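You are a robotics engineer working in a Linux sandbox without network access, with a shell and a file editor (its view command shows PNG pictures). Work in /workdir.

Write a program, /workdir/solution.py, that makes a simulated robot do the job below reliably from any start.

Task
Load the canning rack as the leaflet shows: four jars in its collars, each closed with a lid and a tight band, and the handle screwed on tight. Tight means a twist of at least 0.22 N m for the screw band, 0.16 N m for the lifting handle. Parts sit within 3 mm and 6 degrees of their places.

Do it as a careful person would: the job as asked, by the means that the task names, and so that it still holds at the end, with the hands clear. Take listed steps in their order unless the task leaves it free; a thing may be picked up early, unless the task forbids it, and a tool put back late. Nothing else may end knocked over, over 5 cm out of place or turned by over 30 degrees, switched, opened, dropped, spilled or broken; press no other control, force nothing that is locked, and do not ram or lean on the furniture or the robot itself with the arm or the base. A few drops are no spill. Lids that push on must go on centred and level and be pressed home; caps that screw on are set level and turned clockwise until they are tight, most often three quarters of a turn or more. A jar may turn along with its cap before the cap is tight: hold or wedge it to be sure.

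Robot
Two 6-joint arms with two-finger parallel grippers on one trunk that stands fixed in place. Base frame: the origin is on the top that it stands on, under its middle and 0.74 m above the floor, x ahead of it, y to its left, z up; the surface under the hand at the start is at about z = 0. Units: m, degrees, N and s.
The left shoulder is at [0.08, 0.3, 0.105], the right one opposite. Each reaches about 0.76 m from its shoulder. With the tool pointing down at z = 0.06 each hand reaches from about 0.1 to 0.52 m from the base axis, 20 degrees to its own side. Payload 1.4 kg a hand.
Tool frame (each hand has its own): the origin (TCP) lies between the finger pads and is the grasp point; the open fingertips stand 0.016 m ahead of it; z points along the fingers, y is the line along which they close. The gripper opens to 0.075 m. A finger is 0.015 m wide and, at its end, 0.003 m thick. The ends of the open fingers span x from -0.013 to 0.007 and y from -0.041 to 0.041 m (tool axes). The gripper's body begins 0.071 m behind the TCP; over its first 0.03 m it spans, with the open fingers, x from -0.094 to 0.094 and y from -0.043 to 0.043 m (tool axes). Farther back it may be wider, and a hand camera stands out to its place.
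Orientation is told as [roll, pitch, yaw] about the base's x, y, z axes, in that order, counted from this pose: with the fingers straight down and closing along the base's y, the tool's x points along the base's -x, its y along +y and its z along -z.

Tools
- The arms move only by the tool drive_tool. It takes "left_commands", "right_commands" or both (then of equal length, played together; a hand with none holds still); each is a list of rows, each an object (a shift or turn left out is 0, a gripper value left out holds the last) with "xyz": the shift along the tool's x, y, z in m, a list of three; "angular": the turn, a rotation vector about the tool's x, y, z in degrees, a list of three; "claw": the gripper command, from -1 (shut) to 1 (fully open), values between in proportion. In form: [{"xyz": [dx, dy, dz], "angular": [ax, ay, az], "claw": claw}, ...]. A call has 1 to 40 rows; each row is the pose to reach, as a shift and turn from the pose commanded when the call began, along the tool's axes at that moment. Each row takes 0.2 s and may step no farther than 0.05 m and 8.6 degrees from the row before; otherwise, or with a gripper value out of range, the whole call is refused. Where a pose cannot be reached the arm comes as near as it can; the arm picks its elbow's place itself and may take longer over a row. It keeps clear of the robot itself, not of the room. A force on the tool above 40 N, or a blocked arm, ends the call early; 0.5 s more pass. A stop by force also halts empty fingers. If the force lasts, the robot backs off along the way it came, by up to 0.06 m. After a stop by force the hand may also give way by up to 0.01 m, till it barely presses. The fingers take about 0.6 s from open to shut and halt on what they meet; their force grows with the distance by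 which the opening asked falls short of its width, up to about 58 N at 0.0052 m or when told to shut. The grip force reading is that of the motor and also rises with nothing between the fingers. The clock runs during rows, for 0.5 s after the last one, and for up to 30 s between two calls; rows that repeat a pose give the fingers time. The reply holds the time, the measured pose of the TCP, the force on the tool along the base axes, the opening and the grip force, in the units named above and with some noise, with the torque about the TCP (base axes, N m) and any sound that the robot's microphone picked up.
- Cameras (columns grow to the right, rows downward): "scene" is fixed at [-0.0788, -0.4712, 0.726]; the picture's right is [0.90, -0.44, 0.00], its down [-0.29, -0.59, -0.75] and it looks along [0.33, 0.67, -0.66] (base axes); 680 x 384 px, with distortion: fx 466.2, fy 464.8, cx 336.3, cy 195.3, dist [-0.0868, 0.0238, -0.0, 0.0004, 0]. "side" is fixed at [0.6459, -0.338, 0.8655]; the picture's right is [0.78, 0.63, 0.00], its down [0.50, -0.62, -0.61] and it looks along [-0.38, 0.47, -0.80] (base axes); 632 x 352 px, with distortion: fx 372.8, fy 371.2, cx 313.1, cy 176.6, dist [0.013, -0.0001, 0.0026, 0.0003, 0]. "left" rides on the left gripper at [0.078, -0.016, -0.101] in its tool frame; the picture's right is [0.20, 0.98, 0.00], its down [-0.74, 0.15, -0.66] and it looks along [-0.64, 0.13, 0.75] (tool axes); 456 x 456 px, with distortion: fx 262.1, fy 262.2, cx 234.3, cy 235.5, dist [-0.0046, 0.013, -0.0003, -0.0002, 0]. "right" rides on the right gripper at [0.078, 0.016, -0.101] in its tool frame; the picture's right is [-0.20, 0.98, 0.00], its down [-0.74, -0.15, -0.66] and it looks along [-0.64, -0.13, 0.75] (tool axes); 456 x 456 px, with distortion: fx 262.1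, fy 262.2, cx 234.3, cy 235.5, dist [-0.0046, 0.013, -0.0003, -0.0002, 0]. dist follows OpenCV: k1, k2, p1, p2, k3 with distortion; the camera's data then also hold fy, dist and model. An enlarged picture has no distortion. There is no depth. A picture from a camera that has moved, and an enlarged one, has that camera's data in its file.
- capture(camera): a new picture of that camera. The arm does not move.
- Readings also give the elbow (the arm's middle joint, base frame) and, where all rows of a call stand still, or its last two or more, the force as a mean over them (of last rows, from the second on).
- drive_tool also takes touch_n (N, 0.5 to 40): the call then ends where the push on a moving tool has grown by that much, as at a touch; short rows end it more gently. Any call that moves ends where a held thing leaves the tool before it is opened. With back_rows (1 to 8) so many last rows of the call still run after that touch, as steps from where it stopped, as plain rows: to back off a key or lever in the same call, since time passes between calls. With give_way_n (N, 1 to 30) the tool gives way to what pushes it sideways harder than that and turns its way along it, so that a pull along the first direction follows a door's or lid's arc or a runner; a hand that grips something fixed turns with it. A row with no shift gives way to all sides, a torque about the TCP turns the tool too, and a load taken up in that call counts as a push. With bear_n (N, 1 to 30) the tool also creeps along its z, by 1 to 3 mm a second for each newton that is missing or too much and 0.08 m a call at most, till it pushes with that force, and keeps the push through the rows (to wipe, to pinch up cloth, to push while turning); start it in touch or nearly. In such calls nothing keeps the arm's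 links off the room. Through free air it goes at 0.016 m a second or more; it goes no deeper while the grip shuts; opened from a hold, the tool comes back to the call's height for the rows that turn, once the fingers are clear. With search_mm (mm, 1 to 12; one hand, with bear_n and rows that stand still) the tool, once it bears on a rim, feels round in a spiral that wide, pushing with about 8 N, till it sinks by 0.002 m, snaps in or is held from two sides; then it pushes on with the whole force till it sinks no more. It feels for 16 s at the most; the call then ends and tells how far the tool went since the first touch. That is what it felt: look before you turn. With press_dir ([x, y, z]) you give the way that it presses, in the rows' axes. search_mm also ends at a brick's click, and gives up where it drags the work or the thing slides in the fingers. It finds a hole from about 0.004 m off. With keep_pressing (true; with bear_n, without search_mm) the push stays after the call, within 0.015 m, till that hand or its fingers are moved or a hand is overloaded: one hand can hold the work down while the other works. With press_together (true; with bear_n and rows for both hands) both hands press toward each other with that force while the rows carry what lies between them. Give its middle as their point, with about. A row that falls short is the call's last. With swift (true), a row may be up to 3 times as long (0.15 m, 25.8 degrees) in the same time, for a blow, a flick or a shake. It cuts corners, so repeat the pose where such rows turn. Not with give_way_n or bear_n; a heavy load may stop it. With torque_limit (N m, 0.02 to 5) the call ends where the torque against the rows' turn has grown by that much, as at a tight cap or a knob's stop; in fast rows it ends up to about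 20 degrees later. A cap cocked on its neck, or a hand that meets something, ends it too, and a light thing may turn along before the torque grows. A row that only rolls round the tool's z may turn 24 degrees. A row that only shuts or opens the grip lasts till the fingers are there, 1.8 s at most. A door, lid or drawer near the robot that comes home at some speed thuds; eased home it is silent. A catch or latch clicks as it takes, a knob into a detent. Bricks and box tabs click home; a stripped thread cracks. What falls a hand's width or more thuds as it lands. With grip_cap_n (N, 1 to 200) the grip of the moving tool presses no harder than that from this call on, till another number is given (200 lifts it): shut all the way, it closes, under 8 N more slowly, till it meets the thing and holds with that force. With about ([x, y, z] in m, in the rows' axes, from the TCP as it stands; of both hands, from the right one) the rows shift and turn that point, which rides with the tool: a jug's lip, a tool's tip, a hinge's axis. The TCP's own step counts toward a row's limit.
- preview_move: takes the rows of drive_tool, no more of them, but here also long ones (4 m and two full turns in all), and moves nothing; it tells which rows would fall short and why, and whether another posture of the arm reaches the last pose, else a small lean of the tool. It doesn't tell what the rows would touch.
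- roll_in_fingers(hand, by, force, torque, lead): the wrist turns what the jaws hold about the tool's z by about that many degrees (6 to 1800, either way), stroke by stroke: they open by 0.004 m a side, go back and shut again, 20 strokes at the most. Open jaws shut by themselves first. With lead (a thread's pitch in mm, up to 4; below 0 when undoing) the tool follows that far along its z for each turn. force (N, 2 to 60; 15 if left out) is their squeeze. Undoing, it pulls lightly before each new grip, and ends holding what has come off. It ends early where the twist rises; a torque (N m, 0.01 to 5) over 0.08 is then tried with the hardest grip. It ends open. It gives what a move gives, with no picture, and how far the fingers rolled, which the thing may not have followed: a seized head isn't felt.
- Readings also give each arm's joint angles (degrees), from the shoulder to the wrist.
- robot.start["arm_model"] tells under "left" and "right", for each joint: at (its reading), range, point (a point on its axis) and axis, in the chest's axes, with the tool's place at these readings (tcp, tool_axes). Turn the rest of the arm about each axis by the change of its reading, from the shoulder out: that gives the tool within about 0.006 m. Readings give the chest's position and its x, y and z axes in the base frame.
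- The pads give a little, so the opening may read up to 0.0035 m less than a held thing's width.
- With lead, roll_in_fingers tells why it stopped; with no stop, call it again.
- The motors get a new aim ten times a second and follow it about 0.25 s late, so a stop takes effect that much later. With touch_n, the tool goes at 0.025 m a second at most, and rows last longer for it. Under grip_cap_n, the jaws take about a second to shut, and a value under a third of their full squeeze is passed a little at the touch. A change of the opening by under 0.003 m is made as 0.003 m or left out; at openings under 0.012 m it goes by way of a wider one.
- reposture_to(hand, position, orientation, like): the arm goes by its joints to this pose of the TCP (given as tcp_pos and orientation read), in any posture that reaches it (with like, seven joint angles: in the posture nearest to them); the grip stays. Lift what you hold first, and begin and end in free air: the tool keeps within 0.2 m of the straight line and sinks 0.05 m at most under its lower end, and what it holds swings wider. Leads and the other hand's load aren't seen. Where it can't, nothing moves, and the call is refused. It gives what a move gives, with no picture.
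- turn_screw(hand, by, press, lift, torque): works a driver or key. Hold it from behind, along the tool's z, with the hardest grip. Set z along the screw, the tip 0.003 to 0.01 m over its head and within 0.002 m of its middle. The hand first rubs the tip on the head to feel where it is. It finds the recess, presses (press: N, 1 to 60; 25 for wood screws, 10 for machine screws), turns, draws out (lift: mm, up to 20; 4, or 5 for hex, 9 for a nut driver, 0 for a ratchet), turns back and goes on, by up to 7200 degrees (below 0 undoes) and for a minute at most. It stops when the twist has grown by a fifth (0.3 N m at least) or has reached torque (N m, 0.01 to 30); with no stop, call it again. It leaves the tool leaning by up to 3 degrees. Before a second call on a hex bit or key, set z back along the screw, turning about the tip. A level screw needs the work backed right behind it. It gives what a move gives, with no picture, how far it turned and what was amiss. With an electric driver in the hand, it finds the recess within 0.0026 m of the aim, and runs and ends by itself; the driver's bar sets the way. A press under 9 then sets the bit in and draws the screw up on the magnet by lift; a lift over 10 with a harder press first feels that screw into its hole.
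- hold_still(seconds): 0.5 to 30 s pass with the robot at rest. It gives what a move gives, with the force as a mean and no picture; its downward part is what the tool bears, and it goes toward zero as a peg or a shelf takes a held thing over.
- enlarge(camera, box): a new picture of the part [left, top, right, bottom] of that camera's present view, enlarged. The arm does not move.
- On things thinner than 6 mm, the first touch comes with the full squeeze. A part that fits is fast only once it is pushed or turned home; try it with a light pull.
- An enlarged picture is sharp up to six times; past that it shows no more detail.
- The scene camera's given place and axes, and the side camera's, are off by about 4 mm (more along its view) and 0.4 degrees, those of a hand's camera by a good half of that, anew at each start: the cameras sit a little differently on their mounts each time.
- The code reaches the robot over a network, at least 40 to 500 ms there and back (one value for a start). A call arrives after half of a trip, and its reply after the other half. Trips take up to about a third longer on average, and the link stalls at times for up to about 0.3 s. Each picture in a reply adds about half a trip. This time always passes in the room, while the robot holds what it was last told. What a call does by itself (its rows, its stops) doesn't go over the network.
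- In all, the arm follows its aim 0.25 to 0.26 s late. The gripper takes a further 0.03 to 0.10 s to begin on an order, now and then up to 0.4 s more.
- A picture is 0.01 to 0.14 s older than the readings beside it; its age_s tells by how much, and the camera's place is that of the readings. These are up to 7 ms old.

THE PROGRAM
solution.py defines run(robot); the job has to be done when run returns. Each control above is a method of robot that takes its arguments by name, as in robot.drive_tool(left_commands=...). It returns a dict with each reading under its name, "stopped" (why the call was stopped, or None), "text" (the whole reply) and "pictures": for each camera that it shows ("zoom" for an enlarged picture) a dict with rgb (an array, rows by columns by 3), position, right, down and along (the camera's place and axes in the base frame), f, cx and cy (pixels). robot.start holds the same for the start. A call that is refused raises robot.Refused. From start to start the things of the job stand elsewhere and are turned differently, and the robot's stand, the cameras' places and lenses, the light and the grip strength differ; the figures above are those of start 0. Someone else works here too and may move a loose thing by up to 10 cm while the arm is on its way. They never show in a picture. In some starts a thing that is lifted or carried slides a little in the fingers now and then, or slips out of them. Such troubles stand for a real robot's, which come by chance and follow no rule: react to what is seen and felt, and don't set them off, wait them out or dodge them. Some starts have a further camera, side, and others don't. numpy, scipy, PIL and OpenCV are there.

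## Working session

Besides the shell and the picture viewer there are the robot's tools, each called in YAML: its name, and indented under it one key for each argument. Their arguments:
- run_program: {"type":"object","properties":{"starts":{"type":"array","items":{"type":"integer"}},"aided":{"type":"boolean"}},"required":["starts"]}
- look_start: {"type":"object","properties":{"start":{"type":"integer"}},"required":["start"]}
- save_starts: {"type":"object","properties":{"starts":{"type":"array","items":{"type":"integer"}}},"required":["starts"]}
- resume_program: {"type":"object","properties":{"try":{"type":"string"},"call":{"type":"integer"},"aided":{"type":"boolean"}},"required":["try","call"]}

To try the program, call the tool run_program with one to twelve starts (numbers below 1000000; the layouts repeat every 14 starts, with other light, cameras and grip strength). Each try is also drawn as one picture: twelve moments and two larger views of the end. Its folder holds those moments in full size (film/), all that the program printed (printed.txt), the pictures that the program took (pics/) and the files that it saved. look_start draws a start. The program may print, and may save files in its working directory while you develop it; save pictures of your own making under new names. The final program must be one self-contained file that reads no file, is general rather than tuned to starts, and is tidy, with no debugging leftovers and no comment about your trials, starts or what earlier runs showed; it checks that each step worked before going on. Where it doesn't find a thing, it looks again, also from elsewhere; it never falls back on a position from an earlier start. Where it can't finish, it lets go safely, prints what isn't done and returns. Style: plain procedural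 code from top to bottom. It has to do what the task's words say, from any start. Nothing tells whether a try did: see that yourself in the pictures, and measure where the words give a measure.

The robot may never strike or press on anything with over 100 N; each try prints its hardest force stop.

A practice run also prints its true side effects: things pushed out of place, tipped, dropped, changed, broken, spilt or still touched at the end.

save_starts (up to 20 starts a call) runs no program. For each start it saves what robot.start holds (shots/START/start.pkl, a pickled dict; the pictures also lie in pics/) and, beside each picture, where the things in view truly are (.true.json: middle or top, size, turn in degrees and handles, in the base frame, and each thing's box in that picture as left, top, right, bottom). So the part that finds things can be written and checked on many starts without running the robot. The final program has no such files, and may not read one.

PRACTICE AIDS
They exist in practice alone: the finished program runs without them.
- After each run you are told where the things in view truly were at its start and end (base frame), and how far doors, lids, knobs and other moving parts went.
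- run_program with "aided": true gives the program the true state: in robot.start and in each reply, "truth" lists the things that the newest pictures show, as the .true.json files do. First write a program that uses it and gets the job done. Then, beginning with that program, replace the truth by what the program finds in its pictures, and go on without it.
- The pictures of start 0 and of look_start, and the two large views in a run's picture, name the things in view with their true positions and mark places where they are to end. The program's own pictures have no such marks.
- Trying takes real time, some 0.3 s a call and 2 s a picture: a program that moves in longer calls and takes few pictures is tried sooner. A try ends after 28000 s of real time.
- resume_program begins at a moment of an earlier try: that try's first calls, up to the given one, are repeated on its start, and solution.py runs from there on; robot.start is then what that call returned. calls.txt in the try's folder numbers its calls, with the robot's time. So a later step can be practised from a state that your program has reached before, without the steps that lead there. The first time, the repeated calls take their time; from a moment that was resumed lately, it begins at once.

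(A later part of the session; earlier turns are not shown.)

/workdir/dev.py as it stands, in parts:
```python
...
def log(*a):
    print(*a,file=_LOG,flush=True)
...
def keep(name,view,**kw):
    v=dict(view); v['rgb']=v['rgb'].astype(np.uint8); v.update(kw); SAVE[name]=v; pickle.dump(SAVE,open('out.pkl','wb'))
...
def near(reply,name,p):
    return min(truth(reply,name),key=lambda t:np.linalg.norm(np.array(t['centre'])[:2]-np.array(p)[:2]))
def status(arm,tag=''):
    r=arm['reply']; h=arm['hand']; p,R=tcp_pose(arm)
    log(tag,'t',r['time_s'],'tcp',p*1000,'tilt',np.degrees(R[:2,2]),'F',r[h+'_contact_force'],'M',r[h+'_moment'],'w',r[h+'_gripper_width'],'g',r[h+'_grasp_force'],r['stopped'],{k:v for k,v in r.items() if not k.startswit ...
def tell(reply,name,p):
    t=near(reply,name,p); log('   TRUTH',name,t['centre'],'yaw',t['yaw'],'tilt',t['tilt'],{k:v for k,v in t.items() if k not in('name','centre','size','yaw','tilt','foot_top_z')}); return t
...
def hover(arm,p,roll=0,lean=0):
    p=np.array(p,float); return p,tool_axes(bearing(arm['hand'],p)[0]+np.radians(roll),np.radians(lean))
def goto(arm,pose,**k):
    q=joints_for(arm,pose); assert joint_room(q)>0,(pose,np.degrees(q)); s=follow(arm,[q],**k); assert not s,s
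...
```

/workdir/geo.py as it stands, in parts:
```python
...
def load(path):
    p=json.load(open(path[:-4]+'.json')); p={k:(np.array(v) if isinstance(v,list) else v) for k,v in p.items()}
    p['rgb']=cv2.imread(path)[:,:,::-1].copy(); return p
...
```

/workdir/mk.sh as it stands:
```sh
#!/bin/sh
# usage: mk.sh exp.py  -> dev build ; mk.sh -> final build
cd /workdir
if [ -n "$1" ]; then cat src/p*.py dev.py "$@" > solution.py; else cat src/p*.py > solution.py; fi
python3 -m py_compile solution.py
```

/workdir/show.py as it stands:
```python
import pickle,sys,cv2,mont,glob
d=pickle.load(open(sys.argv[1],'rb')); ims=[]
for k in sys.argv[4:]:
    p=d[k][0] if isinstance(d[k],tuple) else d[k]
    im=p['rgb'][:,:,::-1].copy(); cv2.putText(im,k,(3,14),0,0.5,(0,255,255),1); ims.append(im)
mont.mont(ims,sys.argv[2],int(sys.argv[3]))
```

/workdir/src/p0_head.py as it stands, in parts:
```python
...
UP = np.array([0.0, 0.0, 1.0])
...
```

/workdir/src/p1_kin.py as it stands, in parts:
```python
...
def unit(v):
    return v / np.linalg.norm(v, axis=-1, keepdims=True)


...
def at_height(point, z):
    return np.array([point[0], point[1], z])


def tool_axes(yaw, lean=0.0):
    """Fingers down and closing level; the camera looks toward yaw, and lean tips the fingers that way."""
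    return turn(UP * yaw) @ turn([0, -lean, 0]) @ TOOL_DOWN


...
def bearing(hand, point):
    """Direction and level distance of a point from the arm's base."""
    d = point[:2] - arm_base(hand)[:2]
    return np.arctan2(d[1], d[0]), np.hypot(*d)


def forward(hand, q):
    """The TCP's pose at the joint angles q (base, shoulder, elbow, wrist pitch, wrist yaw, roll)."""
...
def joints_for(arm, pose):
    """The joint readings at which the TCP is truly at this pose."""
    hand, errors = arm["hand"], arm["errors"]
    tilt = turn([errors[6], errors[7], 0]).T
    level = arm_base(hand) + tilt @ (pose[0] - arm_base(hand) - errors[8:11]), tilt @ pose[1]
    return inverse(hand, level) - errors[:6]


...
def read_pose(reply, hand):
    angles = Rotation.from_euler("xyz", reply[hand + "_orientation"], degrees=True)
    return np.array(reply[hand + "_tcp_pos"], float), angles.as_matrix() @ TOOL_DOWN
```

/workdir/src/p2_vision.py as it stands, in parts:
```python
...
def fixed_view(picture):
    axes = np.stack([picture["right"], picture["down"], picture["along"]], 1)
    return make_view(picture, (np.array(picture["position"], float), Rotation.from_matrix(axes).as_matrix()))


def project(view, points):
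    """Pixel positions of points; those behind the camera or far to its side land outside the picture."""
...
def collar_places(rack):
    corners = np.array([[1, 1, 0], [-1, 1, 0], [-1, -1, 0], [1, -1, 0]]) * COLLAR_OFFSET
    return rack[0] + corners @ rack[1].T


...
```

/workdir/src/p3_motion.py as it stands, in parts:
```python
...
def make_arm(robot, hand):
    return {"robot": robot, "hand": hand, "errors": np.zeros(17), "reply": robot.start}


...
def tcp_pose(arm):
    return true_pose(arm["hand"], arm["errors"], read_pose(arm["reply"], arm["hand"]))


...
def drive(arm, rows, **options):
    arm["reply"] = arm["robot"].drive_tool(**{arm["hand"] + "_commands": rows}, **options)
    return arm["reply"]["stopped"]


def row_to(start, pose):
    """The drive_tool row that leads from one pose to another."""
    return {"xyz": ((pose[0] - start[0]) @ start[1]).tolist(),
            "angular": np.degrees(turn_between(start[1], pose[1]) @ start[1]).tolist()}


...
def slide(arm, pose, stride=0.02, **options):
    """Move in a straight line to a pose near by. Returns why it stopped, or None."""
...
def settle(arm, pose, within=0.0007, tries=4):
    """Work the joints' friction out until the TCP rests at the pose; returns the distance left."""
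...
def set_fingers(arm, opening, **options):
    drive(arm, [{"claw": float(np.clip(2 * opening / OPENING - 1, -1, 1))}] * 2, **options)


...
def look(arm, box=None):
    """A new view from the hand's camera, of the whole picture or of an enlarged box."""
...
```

View /workdir/tmp/a.png

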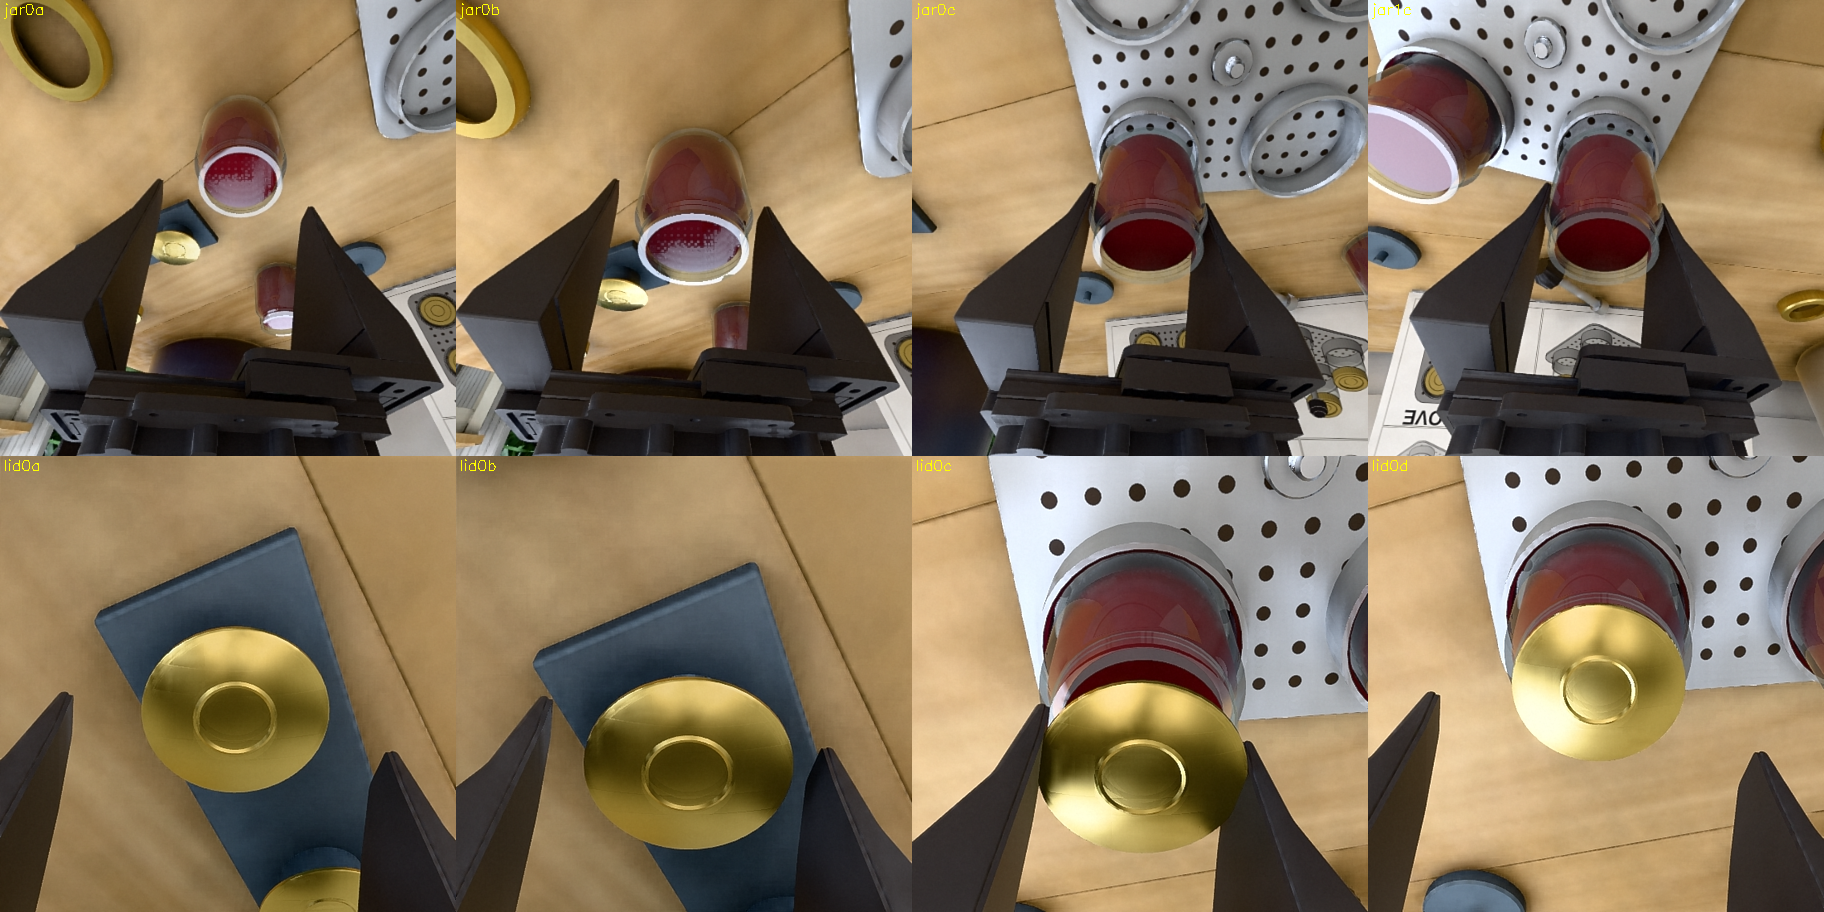

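```bash
cd /workdir && cat > exp.py <<'EOF'
def both(robot,c):
    r=robot.capture(camera='scene')
    for n in ('screw band','currant jelly jar','sealing lid','canning rack'):
        try: tell(r,n,c)
        except Exception as e: log('   no',n)
def spin_rows(arm,centre,yaw0,yaw1,z0,z1,step=8):
    n=int(abs(np.degrees(yaw1-yaw0))/step)+1
    start=read_pose(arm['reply'],arm['hand'])
    return [row_to(start,forward(arm['hand'],joints_for(arm,(at_height(centre,z0+(z1-z0)*k/n),tool_axes(yaw0+(yaw1-yaw0)*k/n))))) for k in range(1,n+1)]
def run(robot):
    L=make_arm(robot,'left'); L['errors'],rack=pickle.load(open('/workdir/runs/007_start3/cal.pkl','rb'))
    drive(L,[{}])
    cols=sorted(collar_places(rack),key=lambda c:-bearing('left',c)[1]); col=cols[0]
    c=np.array([0.266,0.442,0.007])
    goto(L,hover(L,at_height(c,0.11),0,0)); c=np.array(tell(robot.capture(camera='scene'),'screw band',c)['centre'])
    P=hover(L,at_height(c,0.05),0,0); goto(L,P); settle(L,P); keep('b0',look(L,[130,70,340,280]),c=c)
    G=(at_height(c,0.0165),P[1]); slide(L,G); settle(L,G); status(L,'at band'); keep('b1',look(L,[130,70,340,280]),c=c)
    set_fingers(L,0,grip_cap_n=25); status(L,'gripped'); both(robot,c)
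    slide(L,(at_height(c,0.11),P[1])); status(L,'lifted')
    y0=bearing('left',col)[0]+np.radians(100)
    D=(at_height(col,0.11),tool_axes(y0)); goto(L,D); D=(at_height(col,0.093),D[1]); slide(L,D); settle(L,D); status(L,'over')
    keep('b2',look(L,[130,70,340,280])); both(robot,col)
    D=(at_height(col,0.083),D[1]); slide(L,D); settle(L,D); status(L,'near'); both(robot,col)
    drive(L,[{}]*8,bear_n=5); status(L,'borne'); log(L['reply']['text']); both(robot,col); keep('b3',look(L,[130,70,340,280]))
    for k in range(4):
        z=tcp_pose(L)[0][2]
        drive(L,spin_rows(L,col,y0-np.radians(50)*k,y0-np.radians(50)*(k+1),z,z),bear_n=5,torque_limit=0.3); status(L,'turned'); both(robot,col)
        if L['reply']['stopped']: break
    keep('b4',look(L,[130,70,340,280]))
    log(L['reply']['text'])
EOF
./mk.sh exp.py
```

```text
(no output)
```

resume_program:
  try: "007_start3"
  call: 95
  aided: true

```text
start 3: the program ran to its end; ended at 138 s after 35 calls; force stops 0; side effects: cn band1 is still touched; picture: runs/008_start3/film.png
truly, at the start (base frame, m): canning rack middle [0.252, 0.244, 0.012], turned -99.0 degrees; currant jelly jar middle [0.379, 0.49, 0.032], turned 96.0 degrees; sealing lid middle [0.298, 0.616, 0.026], turned -100.0 degrees; currant jelly jar middle [0.433, 0.371, 0.032], turned 42.0 degrees; sealing lid middle [0.284, 0.534, 0.026], turned -100.0 degrees; currant jelly jar middle [0.251, 0.07, 0.032], turned -21.0 degrees; sealing lid middle [0.289, -0.037, 0.026], turned -102.0 degrees; currant jelly jar middle [0.416, -0.001, 0.032], turned 117.0 degrees; sealing lid middle [0.272, -0.119, 0.026], turned -102.0 degrees; lifting handle middle [0.471, 0.271, 0.012], turned 113.0 degrees; screw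 band middle [0.47, 0.543, 0.007], turned -98.0 degrees; screw band middle [0.266, 0.442, 0.007], turned -2.0 degrees; screw band middle [0.145, 0.022, 0.007], turned -173.0 degrees; screw band middle [0.35, -0.217, 0.007], turned -132.0 degrees; lid stand middle [0.291, 0.575, 0.012], turned -100.0 degrees; enamel canning pot middle [0.585, -0.25, 0.083], turned -90.0 degrees
truly, at the end (base frame, m): canning rack middle [0.252, 0.244, 0.012], turned -99.0 degrees; currant jelly jar middle [0.305, 0.282, 0.036], turned 61.0 degrees; sealing lid middle [0.298, 0.616, 0.026], turned -100.0 degrees; currant jelly jar middle [0.433, 0.371, 0.032], turned 42.0 degrees; sealing lid middle [0.29, 0.192, 0.068], turned 168.0 degrees; currant jelly jar middle [0.291, 0.192, 0.036], turned -16.0 degrees; sealing lid middle [0.289, -0.037, 0.026], turned -102.0 degrees; currant jelly jar middle [0.416, -0.001, 0.032], turned 117.0 degrees; sealing lid middle [0.272, -0.119, 0.026], turned -102.0 degrees; lifting handle middle [0.471, 0.271, 0.012], turned 113.0 degrees; screw band middle [0.47, 0.543, 0.007], turned -98.0 degrees; screw band middle [0.291, 0.192, 0.067], turned -163.0 degrees; screw band middle [0.145, 0.022, 0.007], turned -173.0 degrees; screw band middle [0.35, -0.217, 0.007], turned -132.0 degrees; handle stand middle [0.44, 0.085, 0.011], turned -90.0 degrees; enamel canning pot middle [0.585, -0.25, 0.083], turned -90.0 degrees
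```

```bash
cd /workdir && cut -c1-420 runs/008_start3/log.txt; python3 show.py runs/008_start3/out.pkl tmp/a.png 3 b0 b1 b2 b3 b4; cat runs/008_start3/calls.txt | tail -36 | tr '\n' ';'
```

```text
   TRUTH screw band [0.266, 0.442, 0.007] yaw -2.0 tilt 0 {}
at band t 112.3 tcp [265.86 441.97  16.46] tilt [0.01 0.28] F [2.1, 2.8, 0.7] M [0.01, 0.03, -0.01] w 0.0751 g 0.1 None {}
gripped t 115.2 tcp [266.58 441.98  16.37] tilt [0.11 0.33] F [-0.5, 0.7, -0.5] M [0.01, 0.0, 0.03] w 0.0529 g 21.0 None {}
   TRUTH screw band [0.267, 0.441, 0.007] yaw -2.0 tilt 0 {}
   TRUTH currant jelly jar [0.305, 0.282, 0.036] yaw 61.0 tilt 0 {}
   TRUTH sealing lid [0.298, 0.616, 0.026] yaw -100.0 tilt 0 {}
   TRUTH canning rack [0.252, 0.244, 0.012] yaw -99.0 tilt 0 {}
lifted t 117.2 tcp [266.27 442.55 108.69] tilt [ 0.17 -0.2 ] F [-0.4, -0.9, -1.6] M [0.01, -0.02, -0.01] w 0.0529 g 21.5 None {}
over t 122.8 tcp [290.46 190.99  92.97] tilt [ 0.03 -0.07] F [-0.2, 0.4, -1.0] M [-0.07, -0.04, 0.0] w 0.0529 g 21.0 None {}
   TRUTH screw band [0.29, 0.19, 0.085] yaw 37.0 tilt 0 {}
   TRUTH currant jelly jar [0.29, 0.191, 0.036] yaw 4.0 tilt 0 {}
   TRUTH sealing lid [0.29, 0.191, 0.068] yaw -171.0 tilt 0 {}
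   TRUTH canning rack [0.252, 0.244, 0.012] yaw -99.0 tilt 0 {}
near t 125.5 tcp [290.03 191.91  82.76] tilt [-0.06 -0.04] F [0.0, -0.1, 1.0] M [0.0, 0.0, 0.0] w 0.0529 g 20.8 None {}
   TRUTH screw band [0.289, 0.191, 0.075] yaw 37.0 tilt 0 {}
   TRUTH currant jelly jar [0.29, 0.191, 0.036] yaw 4.0 tilt 0 {}
   TRUTH sealing lid [0.29, 0.191, 0.068] yaw -171.0 tilt 0 {}
   TRUTH canning rack [0.252, 0.244, 0.012] yaw -99.0 tilt 0 {}
borne t 128.0 tcp [289.88 191.2   77.07] tilt [-0.   -0.17] F [0.9, 0.8, 6.1] M [0.06, -0.07, 0.04] w 0.0529 g 21.0 None {}
time_s: 128.0
left_tcp_pos: [0.2866, 0.1894, 0.0785]
left_orientation: [1.2, 1.8, 71.5]
left_contact_force: [0.9, 0.8, 6.1]
left_mean force: [0.21, 0.37, 4.42]
left_moment: [0.06, -0.07, 0.04]
left_gripper_width: 0.0529
left_grasp_force: 21.0
left_joint angles: [14.8, -2.4, 0.0, 118.0, 65.8, 88.3, 86.3]
left_elbow: [0.0688, 0.298, 0.3689]
right_tcp_pos: [0.3985, -0.2981, 0.1308]
right_orientation: [0.2, -0.1, 0.5]
right_contact_force: [-0.6, 0.0, -0.4]
right_mean force: [0.25, 0.0, -0.06]
right_moment: [-0.03, -0.01, 0.01]
right_gripper_width: 0.0751
right_grasp_force: 0.1
right_joint angles: [0.3, 24.9, 0.0, 72.8, 82.2, 89.8, -0.3]
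right_elbow: [0.1909, -0.2989, 0.3449]
left joints allow a turn about the tool's z of: [220.0, -30.0]
chest position: [0.0001, 0.0001, 0.1049]
chest axes: [[1.0, 0.0, 0.0001], [0.0, 1.0, 0.0], [-0.0001, 0.0, 1.0]]
   TRUTH screw band [0.289, 0.191, 0.069] yaw 38.0 tilt 0 {}
   TRUTH currant jelly jar [0.289, 0.191, 0.036] yaw 4.0 tilt 0 {}
   TRUTH sealing lid [0.289, 0.191, 0.067] yaw -172.0 tilt 0 {}
   TRUTH canning rack [0.252, 0.244, 0.012] yaw -99.0 tilt 0 {}
turned t 130.5 tcp [289.15 190.4   76.76] tilt [-0.33 -0.42] F [0.5, 0.8, 6.0] M [0.05, -0.03, 0.07] w 0.0529 g 20.8 None {}
   TRUTH screw band [0.289, 0.19, 0.069] yaw -12.0 tilt 0 {}
   TRUTH currant jelly jar [0.289, 0.19, 0.036] yaw -3.0 tilt 0 {}
   TRUTH sealing lid [0.288, 0.19, 0.068] yaw -179.0 tilt 0 {}
   TRUTH canning rack [0.252, 0.244, 0.012] yaw -99.0 tilt 0 {}
turned t 132.7 tcp [289.83 191.03  76.15] tilt [-0.4   0.05] F [-1.0, 0.5, 4.8] M [-0.08, -0.08, 0.06] w 0.0529 g 20.8 None {}
   TRUTH screw band [0.289, 0.19, 0.068] yaw -63.0 tilt 0 {}
   TRUTH currant jelly jar [0.289, 0.19, 0.036] yaw -8.0 tilt 0 {}
   TRUTH sealing lid [0.288, 0.19, 0.068] yaw 177.0 tilt 0 {}
   TRUTH canning rack [0.252, 0.244, 0.012] yaw -99.0 tilt 0 {}
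turned t 135.0 tcp [289.9  192.36  75.6 ] tilt [0.27 0.32] F [0.8, -2.2, 6.1] M [-0.05, 0.19, 0.07] w 0.0529 g 20.5 None {}
   TRUTH screw band [0.289, 0.191, 0.068] yaw -113.0 tilt 0 {}
   TRUTH currant jelly jar [0.289, 0.191, 0.036] yaw -13.0 tilt 0 {}
   TRUTH sealing lid [0.288, 0.192, 0.068] yaw 172.0 tilt 0 {}
   TRUTH canning rack [0.252, 0.244, 0.012] yaw -99.0 tilt 0 {}
turned t 137.3 tcp [291.76 192.71  74.62] tilt [0.14 0.35] F [-2.5, 1.0, 5.3] M [-0.16, -0.07, 0.04] w 0.0529 g 21.3 None {}
   TRUTH screw band [0.291, 0.192, 0.067] yaw -163.0 tilt 0 {}
   TRUTH currant jelly jar [0.291, 0.192, 0.036] yaw -16.0 tilt 0 {}
   TRUTH sealing lid [0.29, 0.192, 0.068] yaw 168.0 tilt 0 {}
   TRUTH canning rack [0.252, 0.244, 0.012] yaw -99.0 tilt 0 {}
time_s: 137.3
left_tcp_pos: [0.2923, 0.1901, 0.0737]
left_orientation: [-1.3, -1.3, -128.3]
left_contact_force: [-2.5, 1.0, 5.3]
left_moment: [-0.16, -0.07, 0.04]
left_gripper_width: 0.0529
left_grasp_force: 21.3
left_joint angles: [34.4, -2.1, 0.0, 118.2, 65.3, 88.8, -94.0]
left_elbow: [0.068, 0.2939, 0.369]
right_tcp_pos: [0.3985, -0.2981, 0.1308]
right_orientation: [0.2, -0.1, 0.5]
right_contact_force: [-0.1, -0.1, 0.3]
right_moment: [-0.01, -0.01, 0.01]
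right_gripper_width: 0.0751
right_grasp_force: 0.0
right_joint angles: [0.3, 24.9, 0.0, 72.8, 82.2, 89.8, -0.3]
right_elbow: [0.1909, -0.2989, 0.3449]
left joints allow a turn about the tool's z of: [20.0, -230.0]
chest position: [0.0001, 0.0001, 0.1049]
chest axes: [[1.0, 0.0, 0.0001], [0.0, 1.0, 0.0], [-0.0001, 0.0, 1.0]]
95 101.9 s capture;96 102.8 s drive_tool;97 105.3 s drive_tool;98 105.4 s capture;99 106.7 s drive_tool;100 107.7 s drive_tool;101 108.8 s drive_tool;102 109.8 s drive_tool;103 110.0 s enlarge;104 111.3 s drive_tool;105 112.3 s drive_tool;106 112.5 s enlarge;107 115.2 s drive_tool;108 115.3 s capture;109 117.2 s drive_tool;110 119.5 s drive_tool;111 120.7 s drive_tool;112 121.8 s drive_tool;113 122.8 s drive_tool;114 123.0 s enlarge;115 123.2 s capture;116 124.5 s drive_tool;117 125.5 s drive_tool;118 125.7 s capture;119 128.0 s drive_tool;120 128.1 s capture;121 128.3 s enlarge;122 130.5 s drive_tool;123 130.6 s capture;124 132.7 s drive_tool;125 132.8 s capture;126 135.0 s drive_tool;127 135.1 s capture;128 137.3 s drive_tool;129 137.4 s capture;130 137.6 s enlarge;
```

View /workdir/tmp/a.png

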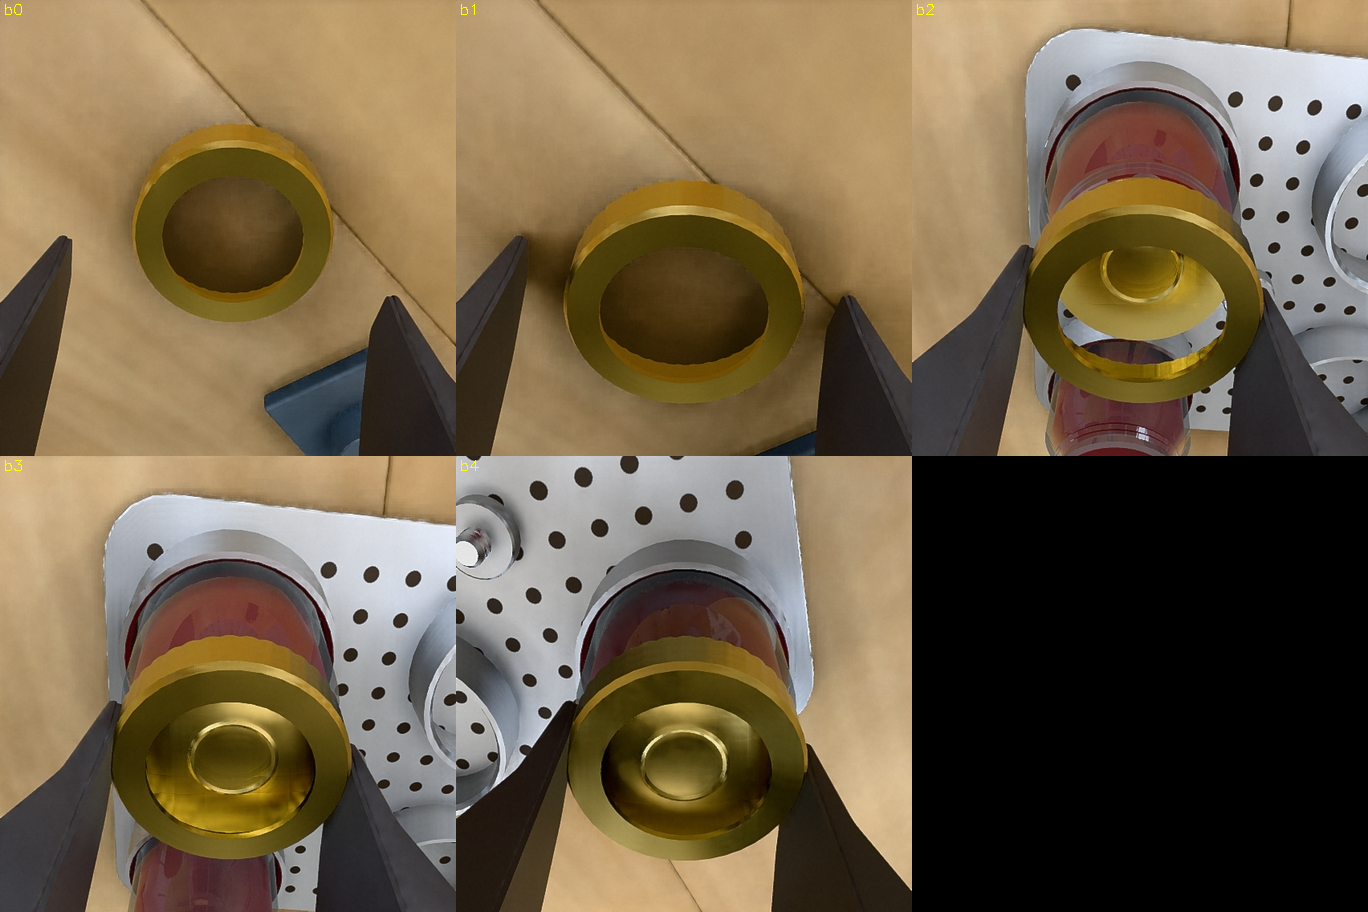

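```bash
cd /workdir && cat >> dev.py <<'EOF'
def both(robot,c,names=('screw band','currant jelly jar','sealing lid','canning rack')):
    r=robot.capture(camera='scene'); s='      '
    for n in names:
        try:
            t=near(r,n,c); s+=f"{n.split()[-1]} {t['centre']} y{t['yaw']} t{t['tilt']} | "
        except Exception as e: s+='no '+n+' | '
    log(s)
def spin_rows(arm,centre,yaw0,yaw1,z0,z1,step=8):
    n=int(abs(np.degrees(yaw1-yaw0))/step)+1
    start=read_pose(arm['reply'],arm['hand'])
    return [row_to(start,forward(arm['hand'],joints_for(arm,(at_height(centre,z0+(z1-z0)*k/n),tool_axes(yaw0+(yaw1-yaw0)*k/n))))) for k in range(1,n+1)]
def yaw_now(arm):
    R=tcp_pose(arm)[1]; return np.arctan2(-R[0,1],R[1,1])
EOF
cat > exp.py <<'EOF'
def run(robot):
    L=make_arm(robot,'left'); L['errors'],rack=pickle.load(open('/workdir/runs/007_start3/cal.pkl','rb'))
    drive(L,[{}])
    cols=sorted(collar_places(rack),key=lambda c:-bearing('left',c)[1]); col=cols[0]
    y0=bearing('left',col)[0]+np.radians(100)
    for stroke,press in enumerate((5,20)):
        set_fingers(L,0.066); status(L,'open'); both(robot,col)
        z=0.0755
        drive(L,spin_rows(L,col,y0-np.radians(200),y0,z,z)); settle(L,(at_height(col,z-0.001),tool_axes(y0))); status(L,'back'); both(robot,col)
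        set_fingers(L,0,grip_cap_n=200); status(L,'grip')
        drive(L,[{}]*4,bear_n=press); status(L,'borne'); both(robot,col)
        for k in range(8):
            z=tcp_pose(L)[0][2]
            drive(L,spin_rows(L,col,y0-np.radians(25)*k,y0-np.radians(25)*(k+1),z,z,5),bear_n=press,torque_limit=0.4); status(L,'turned'); both(robot,col)
            if L['reply']['stopped']: break
    log(L['reply']['text'])
EOF
./mk.sh exp.py
```

```text
(no output)
```

resume_program:
  try: "008_start3"
  call: 130
  aided: true

```text
start 3: the program ran to its end; ended at 198 s after 53 calls; force stops 0; side effects: cn band1 is still touched; picture: runs/009_start3/film.png
truly, at the start (base frame, m): canning rack middle [0.252, 0.244, 0.012], turned -99.0 degrees; currant jelly jar middle [0.379, 0.49, 0.032], turned 96.0 degrees; sealing lid middle [0.298, 0.616, 0.026], turned -100.0 degrees; currant jelly jar middle [0.433, 0.371, 0.032], turned 42.0 degrees; sealing lid middle [0.284, 0.534, 0.026], turned -100.0 degrees; currant jelly jar middle [0.251, 0.07, 0.032], turned -21.0 degrees; sealing lid middle [0.289, -0.037, 0.026], turned -102.0 degrees; currant jelly jar middle [0.416, -0.001, 0.032], turned 117.0 degrees; sealing lid middle [0.272, -0.119, 0.026], turned -102.0 degrees; lifting handle middle [0.471, 0.271, 0.012], turned 113.0 degrees; screw band middle [0.47, 0.543, 0.007], turned -98.0 degrees; screw band middle [0.266, 0.442, 0.007], turned -2.0 degrees; screw band middle [0.145, 0.022, 0.007], turned -173.0 degrees; screw band middle [0.35, -0.217, 0.007], turned -132.0 degrees; lid stand middle [0.291, 0.575, 0.012], turned -100.0 degrees; enamel canning pot middle [0.585, -0.25, 0.083], turned -90.0 degrees
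truly, at the end (base frame, m): canning rack middle [0.252, 0.244, 0.012], turned -99.0 degrees; currant jelly jar middle [0.305, 0.282, 0.036], turned 61.0 degrees; sealing lid middle [0.298, 0.616, 0.026], turned -100.0 degrees; currant jelly jar middle [0.433, 0.371, 0.032], turned 42.0 degrees; sealing lid middle [0.291, 0.191, 0.067], turned 44.0 degrees; currant jelly jar middle [0.29, 0.192, 0.036], turned -140.0 degrees; sealing lid middle [0.289, -0.037, 0.026], turned -102.0 degrees; currant jelly jar middle [0.416, -0.001, 0.032], turned 117.0 degrees; sealing lid middle [0.272, -0.119, 0.026], turned -102.0 degrees; lifting handle middle [0.471, 0.271, 0.012], turned 113.0 degrees; screw band middle [0.47, 0.543, 0.007], turned -98.0 degrees; screw band middle [0.29, 0.192, 0.064], turned 159.0 degrees; screw band middle [0.145, 0.022, 0.007], turned -173.0 degrees; screw band middle [0.35, -0.217, 0.007], turned -132.0 degrees; handle stand middle [0.44, 0.085, 0.011], turned -90.0 degrees; enamel canning pot middle [0.585, -0.25, 0.083], turned -90.0 degrees
```

```bash
cd /workdir && cut -c1-330 runs/009_start3/log.txt | head -70
```

```text
open t 139.8 tcp [292.17 192.21  73.63] tilt [0.22 0.29] F [-0.7, -0.1, -0.5] M [0.01, 0.0, 0.03] w 0.0659 g 0.0 None {}
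      band [0.29, 0.192, 0.067] y-163.0 t0 | jar [0.29, 0.192, 0.036] y-16.0 t0 | lid [0.29, 0.192, 0.068] y168.0 t0 | rack [0.252, 0.244, 0.012] y-99.0 t0 | 
back t 148.0 tcp [290.81 191.29  74.29] tilt [0.06 0.03] F [0.6, -0.7, -0.6] M [0.03, 0.01, 0.01] w 0.0659 g 0.0 None {}
      band [0.29, 0.192, 0.067] y-163.0 t0 | jar [0.29, 0.192, 0.036] y-16.0 t0 | lid [0.29, 0.192, 0.068] y168.0 t0 | rack [0.252, 0.244, 0.012] y-99.0 t0 | 
grip t 149.9 tcp [291.01 191.2   74.3 ] tilt [0.07 0.02] F [0.7, -0.3, 0.0] M [0.03, 0.0, 0.0] w 0.0529 g 53.7 None {}
borne t 151.4 tcp [290.61 190.79  74.1 ] tilt [ 0.13 -0.11] F [1.6, 0.1, 4.2] M [0.13, 0.09, -0.02] w 0.0529 g 53.9 None {}
      band [0.29, 0.192, 0.067] y-163.0 t0 | jar [0.29, 0.192, 0.036] y-16.0 t0 | lid [0.29, 0.192, 0.068] y168.0 t0 | rack [0.252, 0.244, 0.012] y-99.0 t0 | 
turned t 153.2 tcp [289.1  190.86  73.74] tilt [-0.2  -0.35] F [-3.0, 0.8, 4.5] M [0.09, -0.08, 0.03] w 0.0529 g 53.9 None {}
      band [0.29, 0.192, 0.067] y173.0 t0 | jar [0.29, 0.192, 0.036] y-18.0 t0 | lid [0.289, 0.192, 0.068] y166.0 t0 | rack [0.252, 0.244, 0.012] y-99.0 t0 | 
turned t 155.3 tcp [288.95 191.39  73.36] tilt [-0.39 -0.3 ] F [0.7, 0.3, 8.8] M [0.09, -0.01, 0.01] w 0.0529 g 53.9 None {}
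      band [0.29, 0.192, 0.067] y147.0 t0 | jar [0.29, 0.192, 0.036] y-19.0 t0 | lid [0.29, 0.192, 0.067] y166.0 t0 | rack [0.252, 0.244, 0.012] y-99.0 t0 | 
turned t 157.3 tcp [289.19 190.92  73.15] tilt [-0.44  0.12] F [-0.9, 1.3, 6.2] M [-0.07, 0.0, 0.04] w 0.0529 g 54.1 None {}
      band [0.29, 0.191, 0.067] y122.0 t0 | jar [0.29, 0.191, 0.036] y-22.0 t0 | lid [0.29, 0.191, 0.067] y162.0 t0 | rack [0.252, 0.244, 0.012] y-99.0 t0 | 
turned t 159.2 tcp [289.16 191.73  73.05] tilt [-0.3   0.22] F [-2.7, 0.8, 5.8] M [-0.14, -0.07, 0.05] w 0.0529 g 53.9 None {}
      band [0.29, 0.19, 0.066] y98.0 t0 | jar [0.29, 0.191, 0.036] y-22.0 t0 | lid [0.29, 0.191, 0.068] y162.0 t0 | rack [0.252, 0.244, 0.012] y-99.0 t0 | 
turned t 161.2 tcp [290.7  192.58  73.24] tilt [0.1  0.17] F [2.4, -2.5, 5.4] M [-0.05, 0.11, 0.04] w 0.0529 g 53.7 None {}
      band [0.291, 0.191, 0.066] y73.0 t0 | jar [0.291, 0.191, 0.036] y-26.0 t0 | lid [0.291, 0.191, 0.068] y159.0 t0 | rack [0.252, 0.244, 0.012] y-99.0 t0 | 
turned t 163.1 tcp [291.11 192.25  72.91] tilt [0.06 0.38] F [-1.7, 2.1, 3.5] M [-0.13, 0.01, 0.07] w 0.0529 g 54.1 None {}
      band [0.291, 0.191, 0.066] y48.0 t0 | jar [0.291, 0.191, 0.036] y-26.0 t0 | lid [0.291, 0.191, 0.068] y158.0 t0 | rack [0.252, 0.244, 0.012] y-99.0 t0 | 
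turned t 165.0 tcp [291.38 191.81  72.34] tilt [0.48 0.42] F [1.9, -1.1, 5.4] M [-0.13, 0.17, 0.06] w 0.0529 g 54.3 None {}
      band [0.291, 0.191, 0.066] y23.0 t0 | jar [0.291, 0.191, 0.036] y-26.0 t0 | lid [0.29, 0.191, 0.068] y158.0 t0 | rack [0.252, 0.244, 0.012] y-99.0 t0 | 
turned t 166.8 tcp [292.09 192.24  71.62] tilt [ 0.18 -0.05] F [0.2, -0.3, 7.3] M [0.05, 0.13, 0.06] w 0.0529 g 53.7 None {}
      band [0.29, 0.19, 0.065] y-3.0 t0 | jar [0.29, 0.19, 0.036] y-29.0 t0 | lid [0.29, 0.191, 0.068] y155.0 t0 | rack [0.252, 0.244, 0.012] y-99.0 t0 | 
open t 168.3 tcp [292.3  191.14  70.42] tilt [ 0.35 -0.32] F [-0.8, 0.3, 0.9] M [0.06, -0.01, 0.02] w 0.0659 g 0.0 None {}
      band [0.29, 0.19, 0.065] y-3.0 t0 | jar [0.29, 0.19, 0.036] y-29.0 t0 | lid [0.29, 0.191, 0.068] y155.0 t0 | rack [0.252, 0.244, 0.012] y-99.0 t0 | 
back t 178.5 tcp [290.31 191.91  73.36] tilt [-0.22  0.12] F [-1.4, 0.1, -0.5] M [0.0, -0.01, 0.0] w 0.0659 g 0.0 None {}
      band [0.29, 0.19, 0.065] y-3.0 t0 | jar [0.29, 0.19, 0.036] y-29.0 t0 | lid [0.29, 0.191, 0.068] y155.0 t0 | rack [0.252, 0.244, 0.012] y-99.0 t0 | 
grip t 180.5 tcp [290.51 191.71  73.46] tilt [-0.16 -0.01] F [0.5, 0.1, -0.6] M [-0.02, 0.05, 0.04] w 0.0516 g 54.0 None {}
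borne t 181.9 tcp [289.6  190.82  72.04] tilt [-0.06 -0.67] F [2.2, 3.2, 22.2] M [0.24, 0.24, -0.03] w 0.0516 g 54.1 None {}
      band [0.289, 0.19, 0.065] y-2.0 t0 | jar [0.289, 0.19, 0.036] y-29.0 t0 | lid [0.29, 0.19, 0.067] y155.0 t0 | rack [0.252, 0.244, 0.012] y-99.0 t0 | 
turned t 183.8 tcp [290.3  190.22  71.95] tilt [-0.36 -0.2 ] F [1.0, 3.0, 18.9] M [0.07, -0.04, 0.07] w 0.0516 g 53.8 None {}
      band [0.289, 0.19, 0.065] y-27.0 t0 | jar [0.289, 0.19, 0.036] y-30.0 t0 | lid [0.29, 0.19, 0.067] y155.0 t0 | rack [0.252, 0.244, 0.012] y-99.0 t0 | 
turned t 185.9 tcp [289.8  190.39  71.4 ] tilt [-0.02 -0.4 ] F [2.2, 0.5, 20.1] M [0.35, 0.1, 0.06] w 0.0516 g 53.5 None {}
      band [0.289, 0.19, 0.065] y-52.0 t0 | jar [0.289, 0.19, 0.036] y-30.0 t0 | lid [0.289, 0.19, 0.068] y154.0 t0 | rack [0.252, 0.244, 0.012] y-99.0 t0 | 
turned t 187.9 tcp [290.02 190.82  71.2 ] tilt [ 0.14 -0.22] F [1.8, -2.5, 21.8] M [0.23, -0.11, -0.01] w 0.0516 g 53.2 None {}
      band [0.289, 0.19, 0.064] y-77.0 t0 | jar [0.289, 0.19, 0.036] y-30.0 t0 | lid [0.289, 0.19, 0.067] y154.0 t0 | rack [0.252, 0.244, 0.012] y-99.0 t0 | 
turned t 189.8 tcp [289.58 191.72  71.27] tilt [0.01 0.16] F [1.1, -0.8, 17.4] M [-0.18, -0.14, 0.1] w 0.0516 g 53.9 None {}
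      band [0.289, 0.191, 0.064] y-102.0 t0 | jar [0.289, 0.191, 0.036] y-42.0 t0 | lid [0.289, 0.191, 0.067] y142.0 t0 | rack [0.252, 0.244, 0.012] y-99.0 t0 | 
turned t 191.9 tcp [290.02 192.36  71.03] tilt [-0.11  0.64] F [2.9, -3.1, 19.6] M [-0.22, 0.08, 0.11] w 0.0513 g 53.0 None {}
      band [0.289, 0.192, 0.064] y-127.0 t0 | jar [0.289, 0.192, 0.036] y-67.0 t0 | lid [0.289, 0.192, 0.067] y117.0 t0 | rack [0.251, 0.244, 0.012] y-99.0 t0 | 
turned t 193.8 tcp [290.23 192.93  70.91] tilt [0.3  0.72] F [0.4, -2.3, 19.7] M [-0.37, 0.18, 0.09] w 0.0513 g 53.5 None {}
      band [0.289, 0.192, 0.064] y-152.0 t0 | jar [0.289, 0.192, 0.036] y-91.0 t0 | lid [0.29, 0.192, 0.067] y93.0 t0 | rack [0.251, 0.244, 0.012] y-99.0 t0 | 
turned t 196.1 tcp [290.49 192.91  70.61] tilt [0.14 0.3 ] F [-1.9, -3.8, 19.6] M [-0.07, -0.17, 0.13] w 0.0513 g 52.9 None {}
      band [0.29, 0.192, 0.064] y-176.0 t0 | jar [0.29, 0.192, 0.036] y-116.0 t0 | lid [0.29, 0.192, 0.067] y68.0 t0 | rack [0.252, 0.244, 0.012] y-99.0 t0 | 
turned t 197.9 tcp [291.09 192.71  70.31] tilt [0.02 0.19] F [-4.2, -3.8, 20.0] M [-0.04, -0.28, 0.18] w 0.0513 g 53.4 None {}
      band [0.29, 0.192, 0.064] y159.0 t0 | jar [0.29, 0.192, 0.036] y-140.0 t0 | lid [0.291, 0.191, 0.067] y44.0 t0 | rack [0.252, 0.244, 0.012] y-99.0 t0 | 
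time_s: 197.9
left_tcp_pos: [0.2916, 0.1901, 0.0694]
left_orientation: [-1.3, -1.5, -128.2]
left_contact_force: [-4.2, -3.8, 20.0]
left_moment: [-0.04, -0.28, 0.18]
left_gripper_width: 0.0513
left_grasp_force: 53.4
left_joint angles: [34.3, -2.1, 0.0, 119.1, 64.3, 88.6, -93.9]
left_elbow: [0.0687, 0.294, 0.3691]
right_tcp_pos: [0.3985, -0.2981, 0.1308]
right_orientation: [0.2, -0.1, 0.5]
right_contact_force: [-0.1, 0.7, 0.1]
right_moment: [0.01, 0.04, -0.03]
right_gripper_width: 0.0751
right_grasp_force: 0.1
right_joint angles: [0.2, 24.9, 0.0, 72.8, 82.2, 89.8, -0.3]
right_elbow: [0.191, -0.2989, 0.345]
left joints allow a turn about the tool's z of: [20.0, -230.0]
chest position: [0.0001, 0.0001, 0.1049]
chest axes: [[1.0, 0.0, 0.0002], [0.0, 1.0, 0.0001], [-0.0002, -0.0001, 1.0]]
```

```bash
cd /workdir
tail -1 runs/009_start3/calls.txt
cat > exp.py <<'EOF'
def rel(robot,col):
    r=robot.capture(camera='scene'); b=near(r,'screw band',col); j=near(r,'currant jelly jar',col); k=near(r,'canning rack',col)
    log('      rel',(b['yaw']-j['yaw']+180)%360-180,'band',b['centre'],b['yaw'],b['tilt'],'jar',j['centre'],j['yaw'],j['tilt'],'rack',k['centre'],k['yaw'],k['tilt'])
def run(robot):
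    L=make_arm(robot,'left'); L['errors'],rack=pickle.load(open('/workdir/runs/007_start3/cal.pkl','rb'))
    drive(L,[{}])
    cols=sorted(collar_places(rack),key=lambda c:-bearing('left',c)[1]); col=cols[0]
    y0=bearing('left',col)[0]+np.radians(100)
    set_fingers(L,0.066); status(L,'open'); rel(robot,col)
    z=0.0725
    drive(L,spin_rows(L,col,y0-np.radians(200),y0,z+0.002,z+0.002)); settle(L,(at_height(col,z),tool_axes(y0))); status(L,'back')
    set_fingers(L,0,grip_cap_n=200); status(L,'grip')
    inward=unit(rack[0]-col)
    for k,(press,ang) in enumerate(((30,0),(30,15),(30,25),(30,35),(30,45))):
        d=inward*np.sin(np.radians(ang))-UP*np.cos(np.radians(ang))
        drive(L,[{}]*8,bear_n=press,press_dir=(d@tcp_pose(L)[1]).tolist()); status(L,'borne %d'%ang); rel(robot,col)
        for j in range(2):
            drive(L,[{'angular':[0,0,3*i]} for i in range(1,6)],bear_n=press,press_dir=(d@tcp_pose(L)[1]).tolist()); status(L,'turned'); rel(robot,col)
        if L['reply']['stopped']: break
    set_fingers(L,0.066); status(L,'open'); rel(robot,col)
    for cam in ('scene','side'):
        v=fixed_view(robot.capture(camera=cam)['pictures'][cam]); u=project(v,tcp_pose(L)[0]+UP*0.09)
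        keep(cam,fixed_view(robot.enlarge(camera=cam,box=[int(u[0]-80),int(u[1]-80),int(u[0]+80),int(u[1]+80)])['pictures']['zoom']))
EOF
./mk.sh exp.py
```

```text
183 198.0 s capture
```

resume_program:
  try: "009_start3"
  call: 183
  aided: true

```text
start 3: the program ran to its end; ended at 232 s after 32 calls; force stops 1, the hardest at 41 N; side effects: none; picture: runs/010_start3/film.png
truly, at the start (base frame, m): canning rack middle [0.252, 0.244, 0.012], turned -99.0 degrees; currant jelly jar middle [0.379, 0.49, 0.032], turned 96.0 degrees; sealing lid middle [0.298, 0.616, 0.026], turned -100.0 degrees; currant jelly jar middle [0.433, 0.371, 0.032], turned 42.0 degrees; sealing lid middle [0.284, 0.534, 0.026], turned -100.0 degrees; currant jelly jar middle [0.251, 0.07, 0.032], turned -21.0 degrees; sealing lid middle [0.289, -0.037, 0.026], turned -102.0 degrees; currant jelly jar middle [0.416, -0.001, 0.032], turned 117.0 degrees; sealing lid middle [0.272, -0.119, 0.026], turned -102.0 degrees; lifting handle middle [0.471, 0.271, 0.012], turned 113.0 degrees; screw band middle [0.47, 0.543, 0.007], turned -98.0 degrees; screw band middle [0.266, 0.442, 0.007], turned -2.0 degrees; screw band middle [0.145, 0.022, 0.007], turned -173.0 degrees; screw band middle [0.35, -0.217, 0.007], turned -132.0 degrees; lid stand middle [0.291, 0.575, 0.012], turned -100.0 degrees; enamel canning pot middle [0.585, -0.25, 0.083], turned -90.0 degrees
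truly, at the end (base frame, m): canning rack middle [0.251, 0.243, 0.012], turned -100.0 degrees; currant jelly jar middle [0.305, 0.281, 0.036], turned 60.0 degrees; sealing lid middle [0.298, 0.616, 0.026], turned -100.0 degrees; currant jelly jar middle [0.433, 0.371, 0.032], turned 42.0 degrees; sealing lid middle [0.288, 0.189, 0.067], turned -36.0 degrees; currant jelly jar middle [0.288, 0.19, 0.036], turned 141.0 degrees; sealing lid middle [0.289, -0.037, 0.026], turned -102.0 degrees; currant jelly jar middle [0.416, -0.001, 0.032], turned 117.0 degrees; sealing lid middle [0.272, -0.119, 0.026], turned -102.0 degrees; lifting handle middle [0.471, 0.271, 0.012], turned 113.0 degrees; screw band middle [0.47, 0.543, 0.007], turned -98.0 degrees; screw band middle [0.288, 0.19, 0.064], turned 78.0 degrees; screw band middle [0.145, 0.022, 0.007], turned -173.0 degrees; screw band middle [0.35, -0.217, 0.007], turned -132.0 degrees; handle stand middle [0.44, 0.085, 0.011], turned -90.0 degrees; enamel canning pot middle [0.585, -0.25, 0.083], turned -90.0 degrees
```

```bash
cd /workdir && cut -c1-330 runs/010_start3/log.txt | head -70; cat runs/010_start3/printed.txt | tail -5
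```

```text
open t 200.2 tcp [292.65 191.65  65.93] tilt [-0.2   0.15] F [-1.6, -0.8, 1.1] M [0.07, -0.02, 0.03] w 0.0664 g 0.1 None {}
      rel -61.0 band [0.29, 0.192, 0.064] 159.0 0 jar [0.29, 0.192, 0.036] -140.0 0 rack [0.252, 0.244, 0.012] -99.0 0
back t 209.6 tcp [290.22 191.62  72.77] tilt [-0.12  0.08] F [0.4, 0.0, 0.5] M [-0.01, 0.01, -0.03] w 0.0664 g 0.0 None {}
grip t 211.3 tcp [290.3  191.93  72.94] tilt [-0.28 -0.07] F [1.8, -0.5, 0.5] M [0.04, -0.02, 0.0] w 0.0527 g 54.0 None {}
borne 0 t 213.6 tcp [287.34 188.75  64.32] tilt [-0.7  -1.43] F [0.8, 4.1, 25.3] M [0.15, 0.02, 0.14] w 0.0524 g 52.7 None {}
      rel -61.0 band [0.29, 0.19, 0.064] 157.0 0 jar [0.29, 0.19, 0.036] -142.0 0 rack [0.252, 0.244, 0.012] -99.0 0
turned t 215.4 tcp [285.98 188.84  63.87] tilt [-1.3  -1.45] F [2.3, 5.0, 28.8] M [0.42, 0.26, 0.2] w 0.0521 g 51.8 None {}
      rel -61.0 band [0.289, 0.19, 0.064] 143.0 0 jar [0.289, 0.19, 0.036] -156.0 0 rack [0.252, 0.244, 0.012] -99.0 0
turned t 217.3 tcp [285.35 189.02  63.81] tilt [-1.14 -0.79] F [1.8, 5.4, 28.1] M [0.09, -0.11, 0.28] w 0.0521 g 52.3 None {}
      rel -62.0 band [0.289, 0.19, 0.064] 128.0 0 jar [0.289, 0.19, 0.036] -170.0 0 rack [0.252, 0.244, 0.012] -99.0 0
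borne 15 t 219.7 tcp [285.14 189.1   63.72] tilt [-1.09 -0.83] F [3.8, 3.1, 33.2] M [0.62, 0.2, 0.08] w 0.0521 g 52.5 None {}
      rel -62.0 band [0.289, 0.19, 0.064] 127.0 0 jar [0.289, 0.19, 0.036] -171.0 0 rack [0.252, 0.243, 0.012] -99.0 0
turned t 221.6 tcp [284.49 189.38  63.6 ] tilt [-1.05 -0.45] F [3.6, 3.3, 33.0] M [0.43, 0.1, 0.27] w 0.0521 g 51.9 None {}
      rel -63.0 band [0.288, 0.19, 0.064] 112.0 0 jar [0.289, 0.19, 0.036] 175.0 0 rack [0.251, 0.243, 0.012] -99.0 0
turned t 223.4 tcp [284.33 189.99  63.65] tilt [-0.93 -0.53] F [3.9, 3.9, 31.5] M [0.03, -0.11, 0.23] w 0.0521 g 52.0 None {}
      rel -63.0 band [0.288, 0.19, 0.064] 97.0 0 jar [0.288, 0.19, 0.036] 160.0 0 rack [0.251, 0.243, 0.012] -99.0 0
borne 25 t 225.9 tcp [284.31 190.18  63.86] tilt [-0.84 -0.49] F [3.5, 1.7, 31.9] M [0.49, -0.05, 0.07] w 0.0521 g 52.2 None {}
      rel -62.0 band [0.288, 0.19, 0.064] 97.0 0 jar [0.288, 0.19, 0.036] 159.0 0 rack [0.251, 0.243, 0.012] -99.0 0
turned t 227.8 tcp [283.75 190.63  63.67] tilt [-0.43 -0.35] F [1.7, 2.0, 33.0] M [0.13, -0.37, 0.26] w 0.0521 g 51.6 None {}
      rel -63.0 band [0.288, 0.19, 0.064] 82.0 0 jar [0.288, 0.19, 0.036] 145.0 0 rack [0.251, 0.243, 0.012] -100.0 0
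turned t 229.2 tcp [285.78 189.89  68.32] tilt [ 0.64 -0.84] F [0.7, -0.6, 15.0] M [0.23, -0.2, -0.03] w 0.0521 g 51.2 stopped in row 3 (left hand): the force on the tool passed its limit at 41 N (the readings are from after the stop); the commanded pose is now the measured one {'stops so far': '1, the hardest at 41 N', 'stopped
      rel -63.0 band [0.288, 0.19, 0.064] 78.0 0 jar [0.288, 0.19, 0.036] 141.0 0 rack [0.251, 0.243, 0.012] -100.0 0
open t 230.7 tcp [283.3  190.91  64.22] tilt [-0.44 -0.63] F [-0.4, 0.2, 0.9] M [0.05, -0.01, 0.01] w 0.0662 g 0.1 None {'stops so far': '1, the hardest at 41 N'}
      rel -63.0 band [0.288, 0.19, 0.064] 78.0 0 jar [0.288, 0.19, 0.036] 141.0 0 rack [0.251, 0.243, 0.012] -100.0 0
```

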